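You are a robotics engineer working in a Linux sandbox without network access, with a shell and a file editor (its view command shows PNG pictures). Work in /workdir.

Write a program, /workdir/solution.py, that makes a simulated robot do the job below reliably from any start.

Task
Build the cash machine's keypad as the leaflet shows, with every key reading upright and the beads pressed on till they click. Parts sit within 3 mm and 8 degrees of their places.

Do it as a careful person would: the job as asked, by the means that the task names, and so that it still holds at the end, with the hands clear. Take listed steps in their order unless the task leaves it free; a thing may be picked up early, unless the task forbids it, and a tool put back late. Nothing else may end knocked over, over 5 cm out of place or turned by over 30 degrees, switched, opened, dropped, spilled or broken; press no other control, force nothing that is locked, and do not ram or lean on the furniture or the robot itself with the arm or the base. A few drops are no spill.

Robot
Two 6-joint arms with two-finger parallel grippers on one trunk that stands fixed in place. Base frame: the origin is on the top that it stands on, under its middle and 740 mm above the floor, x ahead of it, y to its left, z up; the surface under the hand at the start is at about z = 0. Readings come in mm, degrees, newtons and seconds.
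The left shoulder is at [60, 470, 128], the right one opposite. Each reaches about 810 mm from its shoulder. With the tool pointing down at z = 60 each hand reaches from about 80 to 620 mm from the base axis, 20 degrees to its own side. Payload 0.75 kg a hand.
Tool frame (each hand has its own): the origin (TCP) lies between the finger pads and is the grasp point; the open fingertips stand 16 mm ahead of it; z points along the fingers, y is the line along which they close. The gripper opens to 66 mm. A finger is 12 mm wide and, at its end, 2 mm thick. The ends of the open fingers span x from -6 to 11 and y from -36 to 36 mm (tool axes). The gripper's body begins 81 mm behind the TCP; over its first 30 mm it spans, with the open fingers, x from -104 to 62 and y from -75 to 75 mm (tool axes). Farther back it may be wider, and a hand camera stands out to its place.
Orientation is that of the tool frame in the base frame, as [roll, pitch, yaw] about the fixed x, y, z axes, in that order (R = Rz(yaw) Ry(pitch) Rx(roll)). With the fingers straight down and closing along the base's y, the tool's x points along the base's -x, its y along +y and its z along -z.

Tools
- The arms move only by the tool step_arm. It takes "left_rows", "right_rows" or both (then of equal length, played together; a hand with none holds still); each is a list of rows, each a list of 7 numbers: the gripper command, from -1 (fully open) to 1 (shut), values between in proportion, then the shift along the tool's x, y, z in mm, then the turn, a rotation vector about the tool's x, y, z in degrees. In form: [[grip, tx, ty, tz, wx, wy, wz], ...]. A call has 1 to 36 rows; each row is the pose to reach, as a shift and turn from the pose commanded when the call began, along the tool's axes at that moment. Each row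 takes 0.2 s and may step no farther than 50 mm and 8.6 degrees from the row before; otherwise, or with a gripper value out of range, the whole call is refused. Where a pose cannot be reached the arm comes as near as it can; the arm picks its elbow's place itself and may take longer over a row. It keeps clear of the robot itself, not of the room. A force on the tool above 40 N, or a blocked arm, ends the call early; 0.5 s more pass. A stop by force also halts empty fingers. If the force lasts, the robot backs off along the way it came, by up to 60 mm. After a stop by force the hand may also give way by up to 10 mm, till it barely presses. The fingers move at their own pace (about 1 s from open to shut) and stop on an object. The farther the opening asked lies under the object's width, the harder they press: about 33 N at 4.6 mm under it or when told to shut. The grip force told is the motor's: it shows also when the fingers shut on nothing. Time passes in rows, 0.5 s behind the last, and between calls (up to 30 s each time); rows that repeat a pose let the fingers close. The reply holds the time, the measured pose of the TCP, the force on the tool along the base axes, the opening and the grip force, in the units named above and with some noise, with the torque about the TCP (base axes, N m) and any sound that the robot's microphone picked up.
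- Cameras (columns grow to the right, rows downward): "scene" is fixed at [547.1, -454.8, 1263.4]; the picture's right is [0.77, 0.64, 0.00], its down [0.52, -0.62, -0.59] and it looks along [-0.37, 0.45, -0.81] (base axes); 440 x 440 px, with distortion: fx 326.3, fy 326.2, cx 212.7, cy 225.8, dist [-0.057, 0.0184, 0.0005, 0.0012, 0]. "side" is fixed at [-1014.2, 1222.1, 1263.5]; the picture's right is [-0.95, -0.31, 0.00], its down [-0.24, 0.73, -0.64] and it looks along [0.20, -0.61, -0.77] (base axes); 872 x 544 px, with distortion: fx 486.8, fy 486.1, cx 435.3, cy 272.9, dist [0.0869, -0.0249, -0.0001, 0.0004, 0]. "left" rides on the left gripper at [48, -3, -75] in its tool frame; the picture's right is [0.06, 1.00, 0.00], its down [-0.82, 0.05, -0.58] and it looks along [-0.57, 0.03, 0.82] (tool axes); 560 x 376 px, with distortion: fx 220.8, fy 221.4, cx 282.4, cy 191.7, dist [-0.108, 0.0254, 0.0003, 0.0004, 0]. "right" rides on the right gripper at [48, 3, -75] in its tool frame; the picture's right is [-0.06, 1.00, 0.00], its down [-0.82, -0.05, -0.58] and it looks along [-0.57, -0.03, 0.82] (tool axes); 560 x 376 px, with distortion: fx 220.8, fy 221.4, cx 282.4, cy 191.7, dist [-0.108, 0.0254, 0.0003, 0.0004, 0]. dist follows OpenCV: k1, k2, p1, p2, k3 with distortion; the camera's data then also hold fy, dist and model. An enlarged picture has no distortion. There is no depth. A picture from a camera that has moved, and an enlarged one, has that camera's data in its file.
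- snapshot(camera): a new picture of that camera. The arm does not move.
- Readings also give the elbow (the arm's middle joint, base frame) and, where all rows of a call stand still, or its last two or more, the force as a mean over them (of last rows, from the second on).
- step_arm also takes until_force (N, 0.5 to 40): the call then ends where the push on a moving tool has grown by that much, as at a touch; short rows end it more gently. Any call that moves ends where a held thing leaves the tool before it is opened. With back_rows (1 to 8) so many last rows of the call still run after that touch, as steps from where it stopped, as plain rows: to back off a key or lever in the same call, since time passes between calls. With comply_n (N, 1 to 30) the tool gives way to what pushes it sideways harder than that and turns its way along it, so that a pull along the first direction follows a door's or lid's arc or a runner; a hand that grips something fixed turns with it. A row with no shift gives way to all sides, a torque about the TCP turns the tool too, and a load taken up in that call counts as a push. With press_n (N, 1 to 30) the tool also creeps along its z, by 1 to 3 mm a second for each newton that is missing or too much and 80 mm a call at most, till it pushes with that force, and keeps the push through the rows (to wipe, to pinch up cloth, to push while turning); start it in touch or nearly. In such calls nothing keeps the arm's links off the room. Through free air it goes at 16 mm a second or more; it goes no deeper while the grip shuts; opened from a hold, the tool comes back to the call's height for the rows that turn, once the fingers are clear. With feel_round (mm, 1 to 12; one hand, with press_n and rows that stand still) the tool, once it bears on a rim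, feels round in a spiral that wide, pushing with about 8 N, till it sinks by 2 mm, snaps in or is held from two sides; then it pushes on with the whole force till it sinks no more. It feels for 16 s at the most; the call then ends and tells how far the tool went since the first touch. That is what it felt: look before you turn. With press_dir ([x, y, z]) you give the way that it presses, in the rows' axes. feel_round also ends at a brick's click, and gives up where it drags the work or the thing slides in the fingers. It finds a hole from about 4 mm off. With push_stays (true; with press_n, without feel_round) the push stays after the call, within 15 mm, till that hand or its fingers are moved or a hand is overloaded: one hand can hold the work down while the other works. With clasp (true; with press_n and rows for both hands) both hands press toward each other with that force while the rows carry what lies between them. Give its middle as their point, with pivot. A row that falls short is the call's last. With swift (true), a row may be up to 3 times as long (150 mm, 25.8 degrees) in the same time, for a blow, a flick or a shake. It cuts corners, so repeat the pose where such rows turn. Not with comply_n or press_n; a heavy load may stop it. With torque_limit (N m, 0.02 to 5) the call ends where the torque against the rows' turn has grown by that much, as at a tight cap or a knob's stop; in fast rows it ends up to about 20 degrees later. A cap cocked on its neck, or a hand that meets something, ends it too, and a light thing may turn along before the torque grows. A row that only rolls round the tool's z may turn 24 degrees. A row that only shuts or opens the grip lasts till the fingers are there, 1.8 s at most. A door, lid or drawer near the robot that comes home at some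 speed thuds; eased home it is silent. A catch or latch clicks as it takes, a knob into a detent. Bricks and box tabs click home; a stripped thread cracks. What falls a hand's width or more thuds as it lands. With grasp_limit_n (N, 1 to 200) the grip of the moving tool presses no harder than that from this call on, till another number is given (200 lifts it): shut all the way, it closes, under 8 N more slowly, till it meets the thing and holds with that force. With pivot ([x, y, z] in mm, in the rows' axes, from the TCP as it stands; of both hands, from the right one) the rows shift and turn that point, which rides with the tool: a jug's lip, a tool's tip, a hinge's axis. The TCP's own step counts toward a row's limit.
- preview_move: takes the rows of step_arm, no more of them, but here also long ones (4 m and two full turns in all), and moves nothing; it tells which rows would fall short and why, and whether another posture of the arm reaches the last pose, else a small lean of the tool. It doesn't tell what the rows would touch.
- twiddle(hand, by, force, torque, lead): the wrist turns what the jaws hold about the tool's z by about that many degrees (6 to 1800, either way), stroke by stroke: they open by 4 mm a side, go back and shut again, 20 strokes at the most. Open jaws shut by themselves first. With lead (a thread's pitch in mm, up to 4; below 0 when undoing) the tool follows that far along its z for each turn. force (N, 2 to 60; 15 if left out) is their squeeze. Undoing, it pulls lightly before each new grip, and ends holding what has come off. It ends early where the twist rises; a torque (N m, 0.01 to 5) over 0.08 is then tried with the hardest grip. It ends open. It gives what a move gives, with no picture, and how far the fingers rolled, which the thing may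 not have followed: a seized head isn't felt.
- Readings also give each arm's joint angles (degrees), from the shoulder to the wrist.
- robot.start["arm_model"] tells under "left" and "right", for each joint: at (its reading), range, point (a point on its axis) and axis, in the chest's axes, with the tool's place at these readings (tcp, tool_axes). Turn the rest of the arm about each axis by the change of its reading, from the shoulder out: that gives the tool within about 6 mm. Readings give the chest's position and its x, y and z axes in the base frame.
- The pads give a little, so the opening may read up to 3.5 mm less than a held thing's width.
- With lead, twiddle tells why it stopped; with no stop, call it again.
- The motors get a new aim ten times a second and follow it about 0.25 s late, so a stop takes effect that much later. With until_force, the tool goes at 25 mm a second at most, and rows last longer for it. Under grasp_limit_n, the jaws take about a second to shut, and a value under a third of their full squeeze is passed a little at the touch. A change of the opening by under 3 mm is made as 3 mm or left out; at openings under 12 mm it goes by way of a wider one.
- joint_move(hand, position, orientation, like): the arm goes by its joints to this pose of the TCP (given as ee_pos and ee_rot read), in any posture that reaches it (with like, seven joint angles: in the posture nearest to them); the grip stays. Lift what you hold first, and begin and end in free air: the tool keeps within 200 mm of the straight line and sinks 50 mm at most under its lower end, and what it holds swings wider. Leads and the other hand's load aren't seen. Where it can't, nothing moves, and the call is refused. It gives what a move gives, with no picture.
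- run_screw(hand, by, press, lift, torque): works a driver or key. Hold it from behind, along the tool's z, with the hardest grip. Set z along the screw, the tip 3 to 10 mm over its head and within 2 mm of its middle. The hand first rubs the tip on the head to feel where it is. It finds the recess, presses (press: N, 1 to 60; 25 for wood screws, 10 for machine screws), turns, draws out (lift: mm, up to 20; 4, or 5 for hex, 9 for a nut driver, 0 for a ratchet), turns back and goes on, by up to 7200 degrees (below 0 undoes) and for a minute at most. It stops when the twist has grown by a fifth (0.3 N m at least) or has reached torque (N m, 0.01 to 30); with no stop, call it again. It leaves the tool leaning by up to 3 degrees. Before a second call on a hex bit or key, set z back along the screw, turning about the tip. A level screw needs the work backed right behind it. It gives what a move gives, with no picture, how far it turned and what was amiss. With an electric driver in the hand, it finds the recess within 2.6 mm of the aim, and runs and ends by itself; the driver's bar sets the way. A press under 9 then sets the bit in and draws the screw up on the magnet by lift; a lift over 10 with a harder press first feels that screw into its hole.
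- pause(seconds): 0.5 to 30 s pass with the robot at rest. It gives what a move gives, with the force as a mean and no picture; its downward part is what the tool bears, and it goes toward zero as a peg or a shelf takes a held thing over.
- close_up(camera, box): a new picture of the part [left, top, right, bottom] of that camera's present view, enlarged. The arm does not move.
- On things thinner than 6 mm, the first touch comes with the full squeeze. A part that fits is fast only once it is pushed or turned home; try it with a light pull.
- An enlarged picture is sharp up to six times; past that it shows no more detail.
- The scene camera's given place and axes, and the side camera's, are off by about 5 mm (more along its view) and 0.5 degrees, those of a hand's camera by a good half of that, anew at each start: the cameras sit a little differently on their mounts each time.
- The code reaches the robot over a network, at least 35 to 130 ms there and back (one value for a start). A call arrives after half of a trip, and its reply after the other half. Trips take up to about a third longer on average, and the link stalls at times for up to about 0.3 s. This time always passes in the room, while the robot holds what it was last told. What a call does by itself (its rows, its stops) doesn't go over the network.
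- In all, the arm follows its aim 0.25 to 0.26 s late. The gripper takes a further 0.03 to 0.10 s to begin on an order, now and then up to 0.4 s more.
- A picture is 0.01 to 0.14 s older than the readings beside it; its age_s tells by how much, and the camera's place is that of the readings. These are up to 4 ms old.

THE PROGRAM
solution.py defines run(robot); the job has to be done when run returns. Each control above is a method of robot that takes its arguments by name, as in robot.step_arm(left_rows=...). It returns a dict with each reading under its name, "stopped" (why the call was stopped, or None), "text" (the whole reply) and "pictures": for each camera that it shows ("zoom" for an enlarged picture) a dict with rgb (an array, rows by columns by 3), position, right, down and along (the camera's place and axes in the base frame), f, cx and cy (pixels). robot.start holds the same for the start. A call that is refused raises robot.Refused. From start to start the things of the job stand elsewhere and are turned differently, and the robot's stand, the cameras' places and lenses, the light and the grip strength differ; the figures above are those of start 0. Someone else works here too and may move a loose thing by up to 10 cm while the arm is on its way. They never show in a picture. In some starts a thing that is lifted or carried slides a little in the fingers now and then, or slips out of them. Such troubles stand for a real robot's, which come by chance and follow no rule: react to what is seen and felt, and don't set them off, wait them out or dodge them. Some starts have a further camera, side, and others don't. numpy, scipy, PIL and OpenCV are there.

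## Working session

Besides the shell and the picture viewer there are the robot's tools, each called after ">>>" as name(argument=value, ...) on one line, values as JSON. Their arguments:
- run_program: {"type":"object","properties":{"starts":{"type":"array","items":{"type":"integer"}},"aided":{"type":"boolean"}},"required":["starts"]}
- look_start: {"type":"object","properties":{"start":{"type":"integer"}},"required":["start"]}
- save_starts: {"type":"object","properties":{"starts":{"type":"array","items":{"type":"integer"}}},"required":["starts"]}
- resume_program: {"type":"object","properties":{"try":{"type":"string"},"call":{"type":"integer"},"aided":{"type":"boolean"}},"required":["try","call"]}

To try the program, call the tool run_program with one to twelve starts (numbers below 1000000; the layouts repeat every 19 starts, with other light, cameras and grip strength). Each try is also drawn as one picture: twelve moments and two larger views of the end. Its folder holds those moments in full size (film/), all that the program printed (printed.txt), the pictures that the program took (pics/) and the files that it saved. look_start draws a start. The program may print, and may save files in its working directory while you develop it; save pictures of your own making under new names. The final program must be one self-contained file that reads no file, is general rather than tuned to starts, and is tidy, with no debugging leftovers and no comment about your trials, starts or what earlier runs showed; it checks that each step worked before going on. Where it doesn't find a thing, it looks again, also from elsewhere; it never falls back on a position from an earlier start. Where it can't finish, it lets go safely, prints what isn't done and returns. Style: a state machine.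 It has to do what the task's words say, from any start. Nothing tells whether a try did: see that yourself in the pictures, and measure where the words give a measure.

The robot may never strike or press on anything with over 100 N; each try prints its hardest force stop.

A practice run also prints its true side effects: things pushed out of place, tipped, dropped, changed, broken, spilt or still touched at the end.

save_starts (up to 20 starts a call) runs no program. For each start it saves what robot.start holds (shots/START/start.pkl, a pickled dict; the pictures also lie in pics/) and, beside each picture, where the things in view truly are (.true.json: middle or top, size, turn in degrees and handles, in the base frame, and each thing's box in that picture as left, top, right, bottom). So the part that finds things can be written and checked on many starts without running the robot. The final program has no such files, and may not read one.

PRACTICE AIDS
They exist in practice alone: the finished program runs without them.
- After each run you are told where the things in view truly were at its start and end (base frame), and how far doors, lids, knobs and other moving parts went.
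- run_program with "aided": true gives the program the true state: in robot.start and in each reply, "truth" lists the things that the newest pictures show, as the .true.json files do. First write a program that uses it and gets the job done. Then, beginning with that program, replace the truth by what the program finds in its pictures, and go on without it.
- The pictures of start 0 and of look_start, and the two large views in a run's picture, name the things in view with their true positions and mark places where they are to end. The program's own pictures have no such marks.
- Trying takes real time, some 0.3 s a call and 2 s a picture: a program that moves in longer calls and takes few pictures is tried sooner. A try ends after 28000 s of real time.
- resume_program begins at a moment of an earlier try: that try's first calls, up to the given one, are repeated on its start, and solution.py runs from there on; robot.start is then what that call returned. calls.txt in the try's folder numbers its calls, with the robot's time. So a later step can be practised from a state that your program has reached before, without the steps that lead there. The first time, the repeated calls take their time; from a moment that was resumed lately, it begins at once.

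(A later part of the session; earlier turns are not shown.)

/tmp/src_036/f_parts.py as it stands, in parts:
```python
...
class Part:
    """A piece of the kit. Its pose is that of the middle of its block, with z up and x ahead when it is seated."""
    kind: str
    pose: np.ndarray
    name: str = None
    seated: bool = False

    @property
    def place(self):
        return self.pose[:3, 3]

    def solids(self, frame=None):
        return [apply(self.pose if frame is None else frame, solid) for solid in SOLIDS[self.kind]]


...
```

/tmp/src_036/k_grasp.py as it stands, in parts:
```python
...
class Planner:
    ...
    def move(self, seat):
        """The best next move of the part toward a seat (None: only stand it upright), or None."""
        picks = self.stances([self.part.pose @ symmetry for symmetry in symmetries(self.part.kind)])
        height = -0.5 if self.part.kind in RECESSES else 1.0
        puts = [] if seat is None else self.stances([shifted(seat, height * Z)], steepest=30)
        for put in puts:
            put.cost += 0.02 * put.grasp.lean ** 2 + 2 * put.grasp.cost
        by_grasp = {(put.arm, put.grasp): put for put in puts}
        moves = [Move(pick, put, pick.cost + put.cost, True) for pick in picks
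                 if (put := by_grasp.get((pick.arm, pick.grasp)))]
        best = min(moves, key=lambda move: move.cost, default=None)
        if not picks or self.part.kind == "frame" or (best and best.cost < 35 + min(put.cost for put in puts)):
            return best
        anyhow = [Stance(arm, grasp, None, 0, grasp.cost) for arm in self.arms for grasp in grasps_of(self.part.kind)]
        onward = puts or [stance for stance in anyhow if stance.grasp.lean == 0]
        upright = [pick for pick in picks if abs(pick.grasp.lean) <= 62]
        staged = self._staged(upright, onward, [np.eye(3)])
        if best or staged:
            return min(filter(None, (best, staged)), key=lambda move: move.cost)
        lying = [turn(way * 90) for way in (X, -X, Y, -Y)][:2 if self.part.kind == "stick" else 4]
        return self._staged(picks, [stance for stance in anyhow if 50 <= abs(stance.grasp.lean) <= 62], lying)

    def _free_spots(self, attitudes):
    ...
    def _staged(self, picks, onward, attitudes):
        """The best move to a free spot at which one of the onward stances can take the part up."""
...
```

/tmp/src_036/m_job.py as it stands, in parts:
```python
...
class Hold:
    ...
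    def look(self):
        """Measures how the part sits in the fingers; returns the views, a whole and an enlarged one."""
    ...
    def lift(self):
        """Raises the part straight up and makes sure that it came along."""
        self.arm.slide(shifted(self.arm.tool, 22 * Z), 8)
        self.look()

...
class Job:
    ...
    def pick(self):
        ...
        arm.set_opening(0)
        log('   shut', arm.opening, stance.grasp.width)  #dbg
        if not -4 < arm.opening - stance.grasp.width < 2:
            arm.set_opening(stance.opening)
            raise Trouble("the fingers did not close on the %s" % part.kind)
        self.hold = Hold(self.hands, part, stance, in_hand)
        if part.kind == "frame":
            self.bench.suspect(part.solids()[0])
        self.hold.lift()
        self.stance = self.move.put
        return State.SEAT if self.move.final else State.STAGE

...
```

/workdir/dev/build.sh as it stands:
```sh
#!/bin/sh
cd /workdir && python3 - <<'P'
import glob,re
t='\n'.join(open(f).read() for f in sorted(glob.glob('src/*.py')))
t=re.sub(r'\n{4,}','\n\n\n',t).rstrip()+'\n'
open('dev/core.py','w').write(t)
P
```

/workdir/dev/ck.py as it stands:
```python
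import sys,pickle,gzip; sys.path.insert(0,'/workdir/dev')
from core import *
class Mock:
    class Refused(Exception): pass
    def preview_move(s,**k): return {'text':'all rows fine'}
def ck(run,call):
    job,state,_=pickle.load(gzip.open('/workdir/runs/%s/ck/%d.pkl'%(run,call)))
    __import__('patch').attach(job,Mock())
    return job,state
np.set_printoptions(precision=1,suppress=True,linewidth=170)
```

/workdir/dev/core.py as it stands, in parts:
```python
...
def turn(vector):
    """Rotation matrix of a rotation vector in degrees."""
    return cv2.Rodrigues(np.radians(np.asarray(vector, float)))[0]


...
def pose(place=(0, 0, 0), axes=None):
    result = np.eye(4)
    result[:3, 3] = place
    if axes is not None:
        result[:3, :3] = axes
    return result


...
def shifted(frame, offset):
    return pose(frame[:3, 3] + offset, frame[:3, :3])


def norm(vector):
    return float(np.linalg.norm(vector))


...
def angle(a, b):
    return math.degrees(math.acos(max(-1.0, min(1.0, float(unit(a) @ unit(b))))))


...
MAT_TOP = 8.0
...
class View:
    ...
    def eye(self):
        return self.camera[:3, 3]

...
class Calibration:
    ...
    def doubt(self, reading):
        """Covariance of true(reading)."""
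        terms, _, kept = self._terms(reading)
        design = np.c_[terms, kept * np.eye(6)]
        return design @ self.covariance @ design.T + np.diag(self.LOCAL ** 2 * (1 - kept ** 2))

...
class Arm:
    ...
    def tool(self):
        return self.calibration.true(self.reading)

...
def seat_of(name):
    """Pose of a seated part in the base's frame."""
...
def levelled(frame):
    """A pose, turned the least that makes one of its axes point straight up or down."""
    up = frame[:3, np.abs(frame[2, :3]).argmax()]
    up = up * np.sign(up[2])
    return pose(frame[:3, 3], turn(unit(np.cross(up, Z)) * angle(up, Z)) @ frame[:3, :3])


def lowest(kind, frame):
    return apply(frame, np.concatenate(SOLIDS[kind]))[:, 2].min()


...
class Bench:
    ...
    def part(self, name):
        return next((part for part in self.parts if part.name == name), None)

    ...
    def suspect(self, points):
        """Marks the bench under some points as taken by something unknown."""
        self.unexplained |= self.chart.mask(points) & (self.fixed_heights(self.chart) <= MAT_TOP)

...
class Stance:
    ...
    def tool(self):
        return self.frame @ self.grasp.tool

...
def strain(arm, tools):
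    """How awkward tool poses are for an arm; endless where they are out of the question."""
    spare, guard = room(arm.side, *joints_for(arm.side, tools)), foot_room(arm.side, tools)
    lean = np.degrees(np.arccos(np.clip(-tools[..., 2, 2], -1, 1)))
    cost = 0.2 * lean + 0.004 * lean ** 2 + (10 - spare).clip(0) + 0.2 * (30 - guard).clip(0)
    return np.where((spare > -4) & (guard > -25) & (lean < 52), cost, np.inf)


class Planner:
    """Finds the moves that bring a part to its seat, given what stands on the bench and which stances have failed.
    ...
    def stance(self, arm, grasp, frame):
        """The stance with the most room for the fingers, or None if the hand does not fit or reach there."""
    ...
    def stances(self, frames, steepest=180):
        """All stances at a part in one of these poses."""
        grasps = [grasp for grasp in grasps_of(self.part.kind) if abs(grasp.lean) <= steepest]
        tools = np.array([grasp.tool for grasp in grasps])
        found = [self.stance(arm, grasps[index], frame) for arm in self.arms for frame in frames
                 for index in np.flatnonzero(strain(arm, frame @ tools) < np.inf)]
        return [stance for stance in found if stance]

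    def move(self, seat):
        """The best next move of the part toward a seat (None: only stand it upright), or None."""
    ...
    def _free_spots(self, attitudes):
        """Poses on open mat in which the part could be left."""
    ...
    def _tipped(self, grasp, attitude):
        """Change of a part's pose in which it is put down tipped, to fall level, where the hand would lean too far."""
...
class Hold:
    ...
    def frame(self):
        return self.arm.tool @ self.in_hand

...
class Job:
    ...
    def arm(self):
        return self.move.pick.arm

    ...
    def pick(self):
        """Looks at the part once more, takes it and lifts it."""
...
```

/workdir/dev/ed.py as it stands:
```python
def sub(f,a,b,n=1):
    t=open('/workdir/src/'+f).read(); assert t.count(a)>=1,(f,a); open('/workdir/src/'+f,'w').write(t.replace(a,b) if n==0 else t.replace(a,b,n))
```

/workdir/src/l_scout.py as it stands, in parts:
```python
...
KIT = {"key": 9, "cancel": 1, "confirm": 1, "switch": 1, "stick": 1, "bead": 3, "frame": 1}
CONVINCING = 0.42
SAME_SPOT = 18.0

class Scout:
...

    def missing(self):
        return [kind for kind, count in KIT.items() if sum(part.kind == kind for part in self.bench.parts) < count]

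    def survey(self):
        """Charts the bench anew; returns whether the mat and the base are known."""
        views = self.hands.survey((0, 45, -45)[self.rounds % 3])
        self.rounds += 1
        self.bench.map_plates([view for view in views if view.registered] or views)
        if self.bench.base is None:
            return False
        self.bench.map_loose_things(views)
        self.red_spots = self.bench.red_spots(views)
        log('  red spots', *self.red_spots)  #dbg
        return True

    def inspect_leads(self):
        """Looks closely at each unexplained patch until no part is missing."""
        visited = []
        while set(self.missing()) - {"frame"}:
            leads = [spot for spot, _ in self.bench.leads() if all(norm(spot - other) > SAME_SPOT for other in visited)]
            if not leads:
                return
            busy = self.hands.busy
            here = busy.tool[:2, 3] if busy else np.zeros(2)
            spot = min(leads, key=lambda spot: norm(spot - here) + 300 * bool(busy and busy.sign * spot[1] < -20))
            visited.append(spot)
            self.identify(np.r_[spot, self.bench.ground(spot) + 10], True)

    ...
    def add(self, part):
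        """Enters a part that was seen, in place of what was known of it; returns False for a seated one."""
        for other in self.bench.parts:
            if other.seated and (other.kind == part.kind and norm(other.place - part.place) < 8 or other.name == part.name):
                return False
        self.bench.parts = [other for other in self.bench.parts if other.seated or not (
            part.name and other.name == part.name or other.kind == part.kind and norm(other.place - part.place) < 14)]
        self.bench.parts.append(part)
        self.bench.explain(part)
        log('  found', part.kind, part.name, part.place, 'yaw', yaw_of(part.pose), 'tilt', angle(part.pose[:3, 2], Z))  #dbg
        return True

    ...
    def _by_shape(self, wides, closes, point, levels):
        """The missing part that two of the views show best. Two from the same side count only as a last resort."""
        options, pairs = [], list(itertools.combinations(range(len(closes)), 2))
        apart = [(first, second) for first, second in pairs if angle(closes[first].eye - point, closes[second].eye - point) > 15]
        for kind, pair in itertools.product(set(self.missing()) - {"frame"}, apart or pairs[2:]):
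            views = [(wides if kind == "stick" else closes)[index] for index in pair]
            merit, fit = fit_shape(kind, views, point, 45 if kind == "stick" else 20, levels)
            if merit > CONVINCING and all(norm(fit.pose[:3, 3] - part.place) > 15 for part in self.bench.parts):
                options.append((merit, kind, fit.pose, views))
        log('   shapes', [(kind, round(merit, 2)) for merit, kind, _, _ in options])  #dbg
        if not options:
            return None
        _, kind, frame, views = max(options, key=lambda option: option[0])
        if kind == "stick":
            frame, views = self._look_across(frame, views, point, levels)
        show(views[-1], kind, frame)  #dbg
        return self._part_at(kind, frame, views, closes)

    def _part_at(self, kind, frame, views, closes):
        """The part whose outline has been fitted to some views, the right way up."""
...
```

```bash
cd /workdir/dev; cat > /tmp/e1.py <<'E'
from ed import sub
f='f_parts.py'
sub(f,'''    seated: bool = False

    @property
    def place''','''    seated: bool = False
    doubtful: bool = False

    @property
    def place''')
f='l_scout.py'
sub(f,'CONVINCING = 0.42\n','CONVINCING, PLAUSIBLE = 0.5, 0.4\n')
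sub(f,'''    def missing(self):
        return [kind for kind, count in KIT.items() if sum(part.kind == kind for part in self.bench.parts) < count]
''','''    def missing(self, surely=False):
        """The kinds of which too few parts are known, or too few beyond doubt."""
        known = [part.kind for part in self.bench.parts if not (surely and part.doubtful)]
        return [kind for kind, count in KIT.items() if known.count(kind) < count]
''')
sub(f,'''        self.rounds += 1
        self.bench.map_plates''','''        self.rounds += 1
        self.bench.parts = [part for part in self.bench.parts if not part.doubtful]
        self.bench.map_plates''')
sub(f,'''        """Looks closely at each unexplained patch until no part is missing."""
        visited = []
        while set(self.missing()) - {"frame"}:''','''        """Looks closely at each unexplained patch until no part is missing or in doubt."""
        visited = []
        while set(self.missing(True)) - {"frame"}:''')
sub(f,'''        self.bench.parts = [other for other in self.bench.parts if other.seated or not (
            part.name and other.name == part.name or other.kind == part.kind and norm(other.place - part.place) < 14)]
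        self.bench.parts.append(part)
''','''        complete = part.kind not in self.missing()
        for other in [other for other in self.bench.parts if not other.seated]:
            alike, near = other.kind == part.kind, norm(other.place - part.place) < 15
            if other.doubtful and (near or alike and complete):
                self.bench.parts.remove(other)
                self.bench.suspect(other.solids()[0])
            elif alike and near or part.name and other.name == part.name:
                self.bench.parts.remove(other)
        self.bench.parts.append(part)
''')
sub(f,'''        """The missing part that two of the views show best. Two from the same side count only as a last resort."""''',
'''        """The missing part that two of the views show best. A poor match, or two views from the same side, count only
        after the last look."""''')
sub(f,'''itertools.product(set(self.missing()) - {"frame"}, apart or pairs[2:]):''','''itertools.product(set(self.missing(True)) - {"frame"}, apart or pairs[2:]):''')
sub(f,'''            if merit > CONVINCING and all(norm(fit.pose[:3, 3] - part.place) > 15 for part in self.bench.parts):
                options.append((merit, kind, fit.pose, views))
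''','''            if merit > (PLAUSIBLE if pairs[2:] and kind in self.missing() else CONVINCING) and all(
                    norm(fit.pose[:3, 3] - part.place) > 15 or part.doubtful and merit > CONVINCING for part in self.bench.parts):
                options.append((merit, kind, fit.pose, views))
''')
sub(f,'''        _, kind, frame, views = max(options, key=lambda option: option[0])
''','''        merit, kind, frame, views = max(options, key=lambda option: option[0])
''')
sub(f,'''        return self._part_at(kind, frame, views, closes)

    def _part_at''','''        part = self._part_at(kind, frame, views, closes)
        part.doubtful = merit < CONVINCING
        return part

    def _part_at''')
f='m_job.py'
sub(f,'''        self.hold.lift()
        self.stance = self.move.put
''','''        self.hold.lift()
        self.stance, part.doubtful = self.move.put, False
''')
E
PYTHONPATH=.:$PYTHONPATH python3 /tmp/e1.py; cd ..; sh dev/build.sh; cat dev/ed.py; cat dev/x4.py; cat dev/runner.py; cat dev/patch.py; cat dev/stub.py
```

```text
def sub(f,a,b,n=1):
    t=open('/workdir/src/'+f).read(); assert t.count(a)>=1,(f,a); open('/workdir/src/'+f,'w').write(t.replace(a,b) if n==0 else t.replace(a,b,n))
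import traceback,core,chaos,os,resource
from core import *
from devlog import D,Wrap,log
def run(robot,calm=()):
    D.f=open('log.txt','w'); job=Job(Wrap(robot)); start=int(os.getcwd().split('start')[-1])
    def decide(j):
        if start in calm or j.stance is None or j.stance is not j.move.put or getattr(j,'dropped',0)>=5: return False
        seen=j.__dict__.setdefault('dropkinds',[])
        p={'frame':0.5,'stick':0.4,'switch':0.3}.get(j.part.kind,0.16)*(0.3 if j.part.kind in seen and j.part.kind!='key' else 1)
        if chaos.RNG.random()<p: seen.append(j.part.kind); return True
        return False
    chaos.install(job,decide)
    try: job.run()
    except Exception: traceback.print_exc(file=D.f)
    log('END calls',D.calls,'t',D.t,'MB',resource.getrusage(0).ru_maxrss//1024)
import os,sys,pickle,gzip,traceback,json,shutil
def run(robot,resume=None):
    from devlog import D,Wrap,log
    import core
    D.f=open('log.txt','w'); w=Wrap(robot)
    try:
        if resume:
            job,state,D.calls=pickle.load(gzip.open('/workdir/runs/%s/ck/%d.pkl'%resume))
            __import__('patch').attach(job,w)
            job.run(state)
        else: core.Job(w).run()
    except Exception: traceback.print_exc(file=D.f); traceback.print_exc()
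    import resource; log('END calls',D.calls,'t',D.t,'MB',resource.getrusage(0).ru_maxrss//1024)
def attach(job,robot):
    import core
    h=job.hands
    if not hasattr(h,'link'):
        h.link=core.Link(robot)
        for a in h.arms: a.link=h.link; del a.robot
        del h.robot
    h.link.robot=robot
    if not hasattr(job.bench,'fallen'): job.bench.fallen=None
    if not hasattr(job.scout,'red_spots'): job.scout.red_spots=[]
import sys
sys.path.insert(0,'/workdir/dev')
from runner import run
```

```bash
cd /workdir; grep -nE "^==|move|CHAOS|TROUBLE|found|NO MOVE" runs/037_start816/log.txt | cut -c1-170 | sed -n 18,90p
```

```text
207:== CHOOSE None call 136 t 196 cpu 35
208: move switch right [479.7 -118.0 16.8] cost 65.51 lean -60.00 34.87 gaps 4 7 caution 1.00
209:== PICK switch call 136 t 196 cpu 36
226:== STAGE switch call 148 t 212 cpu 37
231:CHAOS drop switch [479.5 -117.7 51.8]
232:TROUBLE chaos
233:== RECOVER switch call 152 t 219 cpu 37
250:  found switch switch [481.1 -100.6 14.0] yaw 72.70 tilt 0.00
251:== CHOOSE switch call 162 t 234 cpu 39
252: move switch right final cost 2.82 lean 0.00 0.00 gaps 7 5 caution 1.00
253:== PICK switch call 162 t 234 cpu 39
272:== SEAT switch call 172 t 248 cpu 40
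277:CHAOS drop switch [428.3 -78.9 66.7]
278:TROUBLE chaos
279:== RECOVER switch call 176 t 254 cpu 40
296:  found switch switch [448.6 -86.0 14.0] yaw 50.45 tilt 0.00
297:== CHOOSE switch call 187 t 274 cpu 41
298: move switch right final cost 2.00 lean 0.00 0.00 gaps 7 5 caution 1.00
299:== PICK switch call 187 t 274 cpu 41
317:== SEAT switch call 200 t 296 cpu 42
346:== CHECK switch call 214 t 314 cpu 42
361:== CHOOSE switch call 221 t 322 cpu 43
362: move stick left [259.7 -178.0 15.5] cost 62.84 lean -30.00 29.97 gaps 7 7 caution 1.00
363:== PICK stick call 221 t 322 cpu 44
381:== STAGE stick call 235 t 350 cpu 44
386:CHAOS drop stick [442.2 158.6 69.1]
387:TROUBLE chaos
388:== RECOVER stick call 239 t 356 cpu 45
410:  found stick stick [445.5 194.3 15.4] yaw 5.40 tilt 0.05
411:== CHOOSE stick call 257 t 387 cpu 49
412: move stick left [259.7 -178.0 15.5] cost 66.77 lean -30.00 29.95 gaps 5 7 caution 1.00
413:== PICK stick call 257 t 387 cpu 49
431:== STAGE stick call 270 t 407 cpu 50
436:CHAOS drop stick [437.2 125.7 83.4]
437:TROUBLE chaos
438:== RECOVER stick call 274 t 414 cpu 50
460:  found stick stick [435.2 130.6 17.0] yaw -1.35 tilt 90.00
461:== CHOOSE stick call 292 t 443 cpu 54
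462: move stick left [479.7 122.0 17.0] cost 61.64 lean 90.00 0.01 gaps 5 7 caution 1.00
463:== PICK stick call 292 t 443 cpu 55
479:== STAGE stick call 303 t 461 cpu 55
491:== CHOOSE stick call 313 t 483 cpu 56
492: move stick left [479.7 122.0 17.0] cost 58.76 lean 90.00 0.00 gaps 7 7 caution 1.00
493:== PICK stick call 313 t 483 cpu 57
510:== STAGE stick call 325 t 496 cpu 57
515:CHAOS drop stick [479.6 122.2 65.4]
516:TROUBLE chaos
517:== RECOVER stick call 329 t 502 cpu 57
540:  found stick stick [480.2 119.8 17.0] yaw -87.61 tilt 90.00
541:== CHOOSE stick call 347 t 536 cpu 68
542: move stick left [479.7 122.0 17.0] cost 58.78 lean 90.00 0.01 gaps 7 7 caution 1.00
543:== PICK stick call 347 t 536 cpu 69
559:== STAGE stick call 360 t 567 cpu 70
571:== CHOOSE stick call 368 t 578 cpu 70
572: move stick left [479.7 122.0 17.0] cost 58.76 lean 90.00 0.00 gaps 7 7 caution 1.00
573:== PICK stick call 368 t 578 cpu 71
590:== STAGE stick call 380 t 592 cpu 72
602:== CHOOSE stick call 388 t 603 cpu 72
603: move stick left [479.7 122.0 17.0] cost 58.74 lean 90.00 0.00 gaps 7 7 caution 1.00
604:== PICK stick call 388 t 603 cpu 73
619:== STAGE stick call 398 t 613 cpu 74
631:== CHOOSE stick call 406 t 625 cpu 74
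632: move stick left [479.7 122.0 17.0] cost 58.74 lean 90.00 0.00 gaps 7 7 caution 1.00
633:== PICK stick call 406 t 625 cpu 75
650:== STAGE stick call 418 t 638 cpu 75
662:== CHOOSE stick call 426 t 649 cpu 76
663: move stick left [479.7 122.0 17.0] cost 58.74 lean 90.00 0.00 gaps 7 7 caution 1.00
664:== PICK stick call 426 t 649 cpu 76
679:== STAGE stick call 436 t 660 cpu 77
691:== CHOOSE stick call 444 t 671 cpu 77
692: move stick left [479.7 122.0 17.0] cost 58.74 lean 90.00 0.00 gaps 7 7 caution 1.00
693:== PICK stick call 444 t 671 cpu 78
710:== STAGE stick call 456 t 684 cpu 79
```

```bash
cd /workdir/dev; cat > /tmp/t2.py <<'E'
from ck import *
job,state=ck('037_start816',368)
b=job.bench; part=b.part('stick'); print(part.pose); print(b.mat,b.base[:3,3])
seat=b.base@seat_of('stick')
P=Planner(job.hands.arms,b,part)
picks=P.stances([part.pose])
for p in picks: print(p.arm.side,p.grasp.lean,p.grasp.width,round(p.cost,1),p.gap,p.grasp.tool[:3,2], p.tool[:3,2])
puts=P.stances([shifted(seat,-0.5*Z)],steepest=30)
print('puts',[(p.arm.side,p.grasp.lean,round(p.cost)) for p in puts])
up=[p for p in picks if abs(p.grasp.lean)<=62]
fr=P._free_spots([np.eye(3)]); print(len(fr))
for p in up:
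    tip=P._tipped(p.grasp,np.eye(3))
    s=strain(p.arm,fr@(tip@p.grasp.tool)); print(p.arm.side,p.grasp.lean,(s<np.inf).sum())
    ok=[f for f in fr[s<np.inf] if P.stance(p.arm,p.grasp,f@tip)]
    print(' stances',len(ok))
    if ok:
        ok=np.array(ok); print(' y range',ok[:,1,3].min(),ok[:,1,3].max())
        print(' onward',sum(any(P.stance(q.arm,q.grasp,f) for q in puts if strain(q.arm,f@q.grasp.tool)<np.inf) for f in ok))
E
PYTHONPATH=.:$PYTHONPATH python3 /tmp/t2.py
```

```text
[[ -0.   -0.   -1.  480.7]
 [ -1.    0.    0.  121.4]
 [  0.    1.   -0.   17. ]
 [  0.    0.    0.    1. ]]
[[ 219.7 -398. ]
 [ 499.   381.2]] [334.8  -8.4  32. ]
left -62.0 30 8.7 7 [ 0.  -0.9 -0.5] [ 0.5 -0.  -0.9]
left 62.0 30 8.7 7 [ 0.  -0.9 -0.5] [ 0.5 -0.  -0.9]
left 90.0 17.0 0.0 7 [ 0. -1.  0.] [ 0. -0. -1.]
left 90.0 17.0 3.9 7 [ 0.3 -1.   0. ] [ 0.  -0.3 -1. ]
left 90.0 17.0 9.6 7 [ 0.5 -0.9  0. ] [ 0.  -0.5 -0.9]
left -90.0 17.0 9.6 7 [ 0.5 -0.9  0. ] [ 0.  -0.5 -0.9]
left -90.0 17.0 3.9 7 [ 0.3 -1.   0. ] [ 0.  -0.3 -1. ]
left 90.0 17.0 0.0 7 [ 0. -1.  0.] [ 0. -0. -1.]
puts [('right', -10.0, 14), ('right', -10.0, 12), ('right', 0.0, 2), ('right', 0.0, 2), ('right', 10.0, 6), ('right', 10.0, 4), ('right', 20.0, 11), ('right', 20.0, 8), ('right', -20.0, 11), ('right', -20.0, 8), ('right', -10.0, 6), ('right', -10.0, 4), ('right', 0.0, 10), ('right', 0.0, 2), ('right', 10.0, 12)]
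749
left -62.0 514
 stances 263
 y range 82.01231861397588 362.0123186139759
 onward 0
left 62.0 522
 stances 123
 y range 62.01231861397588 362.0123186139759
 onward 0
```

```bash
cd /workdir/dev; cat > /tmp/e2.py <<'E'
from ed import sub
f='k_grasp.py'
sub(f,'''        onward = puts or [stance for stance in anyhow if stance.grasp.lean == 0]
        upright = [pick for pick in picks if abs(pick.grasp.lean) <= 62]
        staged = self._staged(upright, onward, [np.eye(3)])
        if best or staged:
            return min(filter(None, (best, staged)), key=lambda move: move.cost)
        lying = [turn(way * 90) for way in (X, -X, Y, -Y)][:2 if self.part.kind == "stick" else 4]
        return self._staged(picks, [stance for stance in anyhow if 50 <= abs(stance.grasp.lean) <= 62], lying)
''','''        from_above = [stance for stance in anyhow if stance.grasp.lean == 0]
        upright = [pick for pick in picks if abs(pick.grasp.lean) <= 62]
        staged = self._staged(upright, puts or from_above, [np.eye(3)])
        if best or staged or any(pick.grasp.lean == 0 for pick in picks):
            return min(filter(None, (best, staged)), key=lambda move: move.cost, default=None)
        lying = [turn(way * 90) for way in (X, -X, Y, -Y)][:2 if self.part.kind == "stick" else 4]
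        return (self._staged(upright, from_above, [np.eye(3)])
                or self._staged(picks, [stance for stance in anyhow if 50 <= abs(stance.grasp.lean) <= 62], lying))
''')
E
PYTHONPATH=.:$PYTHONPATH python3 /tmp/e2.py; cd ..; sh dev/build.sh; cd dev; cat > /tmp/t2.py <<'E'
from ck import *
job,state=ck('037_start816',368)
b=job.bench; part=b.part('stick')
seat=b.base@seat_of('stick')
for i in range(4):
    m=Planner(job.hands.arms,b,part).move(seat)
    print(m.pick.arm.side,m.pick.grasp.lean,m.final,m.put.frame[:3,3],angle(m.put.frame[:3,2],Z),m.cost)
    if m.final: break
    f=levelled(m.put.frame); part.pose=shifted(f,Z*(MAT_TOP-lowest('stick',f)))
E
PYTHONPATH=.:$PYTHONPATH python3 /tmp/t2.py; cd ..;  grep -nE "^==|move|CHAOS|TROUBLE|found|NO MOVE|traced" runs/037_start808/log.txt | cut -c1-170 | sed -n 18,60p
```

```text
left -62.0 False [439.7 222.   18.3] 21.9998854036311 60.30926084655914
left 30.0 False [ 259.7 -178.    15.5] 0.00011459665254114654 60.76838975414254
right 0.0 True [366.8 -64.4  21. ] 0.00011459665254114654 2.0
264:== CHOOSE None call 163 t 258 cpu 55
265: move switch left [478.0 248.8 18.0] cost 45.44 lean 105.00 15.00 gaps 7 7 caution 1.00
266:== PICK switch call 163 t 258 cpu 56
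285:== STAGE switch call 177 t 276 cpu 57
290:CHAOS drop switch [499.4 184.5 68.1]
291:TROUBLE chaos
292:== RECOVER switch call 181 t 284 cpu 57
307:  found switch switch [514.8 203.2 6.0] yaw 75.11 tilt 0.00
308:== CHOOSE switch call 191 t 299 cpu 58
309: move switch left final cost 22.44 lean 10.00 10.00 gaps 5 5 caution 1.00
310:== PICK switch call 191 t 299 cpu 59
325:== SEAT switch call 202 t 315 cpu 59
343:== CHECK switch call 214 t 340 cpu 59
350:== CHOOSE switch call 216 t 340 cpu 60
351: move stick left final cost 18.41 lean 0.00 0.04 gaps 7 5 caution 1.00
352:== PICK stick call 216 t 340 cpu 60
367:== SEAT stick call 228 t 361 cpu 60
372:CHAOS drop stick [448.0 99.3 66.3]
373:TROUBLE chaos
374:== RECOVER stick call 232 t 367 cpu 61
401:  found stick stick [455.5 126.8 19.8] yaw 4.56 tilt 20.24
402:== CHOOSE stick call 253 t 404 cpu 68
403: move stick left final cost 26.87 lean 10.00 10.25 gaps 7 5 caution 1.00
404:== PICK stick call 253 t 404 cpu 68
422:== SEAT stick call 264 t 421 cpu 69
427:CHAOS drop stick [364.6 -15.2 63.6]
428:TROUBLE chaos
429:== RECOVER stick call 268 t 428 cpu 69
467:   traced 0.56 1.00 [373.0 0.4 23.8]
469:  found stick stick [372.7 0.5 24.5] yaw -2.35 tilt 0.02
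470:== CHOOSE stick call 295 t 482 cpu 97
471:NO MOVE stick [array([372.6688486 ,   0.52199493,  24.45575399])]
472:== SURVEY stick call 295 t 482 cpu 98
712:== CHOOSE stick call 458 t 802 cpu 162
713:== SURVEY stick call 458 t 802 cpu 162
977:== CHOOSE stick call 626 t 1107 cpu 233
978:NO MOVE stick []
979:== SURVEY stick call 626 t 1107 cpu 233
1185:== CHOOSE stick call 770 t 1378 cpu 288
1186:NO MOVE stick []
1187:== SURVEY stick call 770 t 1378 cpu 288
1430:== CHOOSE stick call 929 t 1675 cpu 355
1431:NO MOVE stick []
```

```bash
cd /workdir; cat src/j_hands.py src/i_plan.py
```

```text
# ---------------------------------------------------------------- moving and looking

class Hands:
    """Both arms at the bench. One works while the other waits aside."""

    SURVEY = [(140, 330, -12), (245, 330, 0), (335, 330, 0), (400, 330, 12),
              (400, 110, 12), (335, 110, 0), (245, 110, 0), (150, 120, -12)]

    def __init__(self, robot, bench):
        self.link, self.bench = Link(robot), bench
        self.arms = [Arm(self.link, side) for side in ("left", "right")]
        self.busy = None

    def travel(self, arm, goal, load=np.zeros((0, 3)), terrain=None):
        if self.busy is not arm:
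            self.rest()
        self.busy = arm
        floor = UNKNOWN_FLOOR if self.bench.base is None else TRAVEL_FLOOR
        legs, speed = route(arm, goal, terrain or self.bench.terrain(), load, floor)
        for leg in legs:
            arm.follow(leg, speed)

    def park(self, arm):
        self.busy = arm
        self.travel(arm, pose((270, arm.sign * 410, 210), DOWN))
        self.busy = None

    def rest(self):
        if self.busy:
            self.park(self.busy)

    def withdraw(self):
        """Draws the working hand back along its fingers as far as it can go; at the arm's limits, straight up."""
        arm, tool = self.busy, self.busy.tool
        for goal in (tool @ pose(-Z * STANDOFF), tool @ pose(-Z * STANDOFF / 2), shifted(tool, Z * STANDOFF / 2)):
            if arm.room(goal) > min(0.0, arm.room(tool) - 0.2):
                arm.slide(goal, 8)
                return

    def glance(self, arm, screens=()):
        """A whole picture, which also tells where the hand truly is. The screens are what the hand holds."""
        view = arm.picture()
        before = arm.tool  #dbg
        view.registered = self.bench.register(arm, arm.reading, view, grid_pose(view))
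        if view.registered and self.bench.unexplained.any():
            self.bench.carve(view)
        if not view.registered:
            self.bench.register_by_plate(arm, view, screens)
        log('   glance', arm.side, view.registered, step_to(arm.tool, before), arm.q.round())  #dbg
        return view

    def survey(self, spin):
        """Pictures of the whole bench from above, the hands turned by spin; the first ones also calibrate the cameras."""
        shots = []
        for arm in sorted(self.arms, key=lambda arm: arm is not self.busy):
            self.park(arm)
            arm.open()
        for arm in self.arms:
            mine = []
            for x, y, lean in self.SURVEY:
                with contextlib.suppress(Trouble):
                    self.travel(arm, pose((x, arm.sign * y, 230), turn(Y * -lean) @ turn(Z * spin * arm.sign) @ DOWN))
                view = arm.picture()
                mine.append((arm, arm.reading, view))
            arm.mounted = arm.mounted or fit_mount(arm, [view for _, _, view in mine])
            shots += mine
        for arm, reading, view in shots:
            view.camera = arm.calibration.true(reading) @ arm.mount
        views = [view for _, _, view in shots]
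        grids = [grid_pose(view) for view in views]
        if self.bench.lines is None:
            self.bench.anchor(views, grids)
        for shot, grid in zip(shots, grids):
            shot[2].registered = self.bench.register(*shot, grid)
        for arm, reading, view in shots:
            if not view.registered:
                view.camera = arm.calibration.true(reading) @ arm.mount
        return views

    def look_at(self, point, radius, toward=None, nearest=0):
        """Goes where a camera sees the point well; returns a whole picture and an enlarged one."""
        terrain = self.bench.terrain()
        for arm, tool in itertools.islice(viewpoints(self.arms, point, terrain, toward, self.busy, nearest), 4):
            try:
                self.travel(arm, tool, terrain=terrain)
            except Trouble:
                continue
            arm.open()
            return self.glance(arm), arm.picture(point, radius)
        raise Trouble("no way to look at a spot")

# ---------------------------------------------------------------- planning ways and viewpoints

TRAVEL_FLOOR, UNKNOWN_FLOOR = 30.0, 130.0
STANDOFF = 40.0
# Room kept beside the hand, under it at the ends of a way and in its middle, and the millimetres a row that this allows.
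BERTHS = [(15, 24, 30, 24), (12, 11, 28, 36), (12, 11, 11, 16), (7, 7, 7, 12), (3, 3, 3, 10)]


@functools.lru_cache(maxsize=256)
def hand_points(opening):
    """Points on the fingertips, and on the rest of the hand."""
    return (finger_points(opening, (0, 3, 6, 10, 15, 21, 28)),
            np.concatenate([finger_points(opening, (36, 45, 55, 66, 78)), HAND_BODY]))


def route(arm, goal, terrain, load, floor):
    """Legs of a joint path that keeps the hand and its load over the terrain, and the speed for them."""
    points = np.concatenate([*hand_points(arm.opening), load])
    end = arm.joints(goal)[0]
    count = int(max(np.abs(end - arm.q)[:3].max() / 1.3, np.abs(end - arm.q)[3:].max() / 6)) + 3
    readings = [tool_at(arm.side, q) for q in np.linspace(arm.q, end, count)]
    errors = [arm.calibration.error(reading) for reading in readings]
    tools = np.array([nudged(reading, error) for reading, error in zip(readings, errors)])
    tools[:, 2, 3] = np.linspace(tools[0, 2, 3], tools[-1, 2, 3], count)
    strides = [norm(step[3:5]) + norm(step[:3]) for step in map(step_to, tools[1:], tools)]
    way = np.r_[0, np.cumsum(strides)]
    bulge = np.sin(np.linspace(0, np.pi, count))[:, None].clip(0) ** 0.7
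    inward = unit((SHOULDER[arm.side] - tools[count // 2, :3, 3]) * (1, 1, 0))
    bulky = len(load) and np.ptp(load, axis=0).max() > 80
    least = min(0.0, room(arm.side, *joints_for(arm.side, arm.reading))) - 0.7
    for spread, at_ends, midway, speed in BERTHS[0 if bulky else 1:]:
        margin, ways = np.minimum(at_ends + 0.25 * np.minimum(way, way[-1] - way), midway), []
        for detour in (0 * X, -45 * X, 45 * X, 50 * inward, -100 * X, 120 * inward):
            places = tools[:, :3, 3] + bulge * detour
            swept = np.einsum("nij,mj->nmi", tools[:, :3, :3], points) + places[:, None]
            need = places[:, 2] + np.maximum(margin - terrain.clearance(swept, spread, floor), 0)
            lift = (need - places[:, 2] - 0.6 * np.abs(way[:, None] - way)).max(1).clip(0)
            places[:, 2] += lift
            ways.append((lift.max() + 0.3 * norm(detour), places))
        for _, places in sorted(ways, key=lambda option: option[0]):
            readings = np.array([nudged(pose(place, tool[:3, :3]), -error) for place, tool, error in zip(places, tools, errors)])
            path, stretch = joints_for(arm.side, readings)
            rooms, guards = room(arm.side, path, stretch), foot_room(arm.side, readings)
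            if rooms.min() > least and guards.min() > min(20, *foot_room(arm.side, tools[[0, -1]])) - 6 \
                    and np.abs(np.diff(path, axis=0)).max() < 45:
                legs = [list(np.linspace(arm.q, path[0], 5)[1:]), list(path[1:]), list(np.linspace(path[-1], end, 5)[1:])]
                if places[-1, 2] < tools[-1, 2, 3] + 4:
                    legs[1:] = [legs[1] + [end]]
                log('   berth', spread, midway, round(way[-1]))  #dbg
                return legs if places[0, 2] > tools[0, 2, 3] + 4 else legs[1:], min(speed, 24) if len(load) else speed
    raise Trouble("no free way for the %s arm" % arm.side)


def viewpoints(arms, point, terrain, toward, busy, nearest):
    """Arms and tool poses from which a camera sees the point well, the best first.
    The camera lies in the direction toward, or steeply above."""
    options = []
    for arm, yaw, lean in itertools.product(arms, range(0, 360, 30), (-20, 0, 20, 35)):
        axes = turn(Z * yaw) @ turn(Y * -lean) @ DOWN
        for aside, distance in ((0, 75), (-50, 70), (40, 75), (0, 125), (-70, 120), (-100, 190), (0, 200)):
            tool = pose(point - axes @ (aside, 0, distance), axes)
            q, stretch = joints_for(arm.side, tool)
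            if distance >= nearest and room(arm.side, q, stretch) > 0 and foot_room(arm.side, tool) > 25:
                sight = apply(tool, arm.mount[:3, 3]) - point
                off = abs(angle(sight, Z) - 20) if toward is None else angle(sight, toward)
                cost = off + 0.12 * norm(sight) + 0.05 * np.abs(q - arm.q).max() + 0.1 * abs(lean)
                options.append((cost + (0 if arm is busy else 12), arm, tool))
    points = np.concatenate(hand_points(FULL_OPENING))
    for _, arm, tool in sorted(options, key=lambda option: option[0]):
        ray = np.linspace(point + 10 * Z, apply(tool, arm.mount[:3, 3]), 12)[3:]
        if terrain.clearance(apply(tool, points), 12, TRAVEL_FLOOR) > 14 and terrain.clearance(ray, 0) > 0 \
                and arm.room(tool) > 2:
            yield arm, tool
```

```bash
cd /workdir; sh dev/build.sh; cp dev/stub.py solution.py
```

```text
(no output)
```

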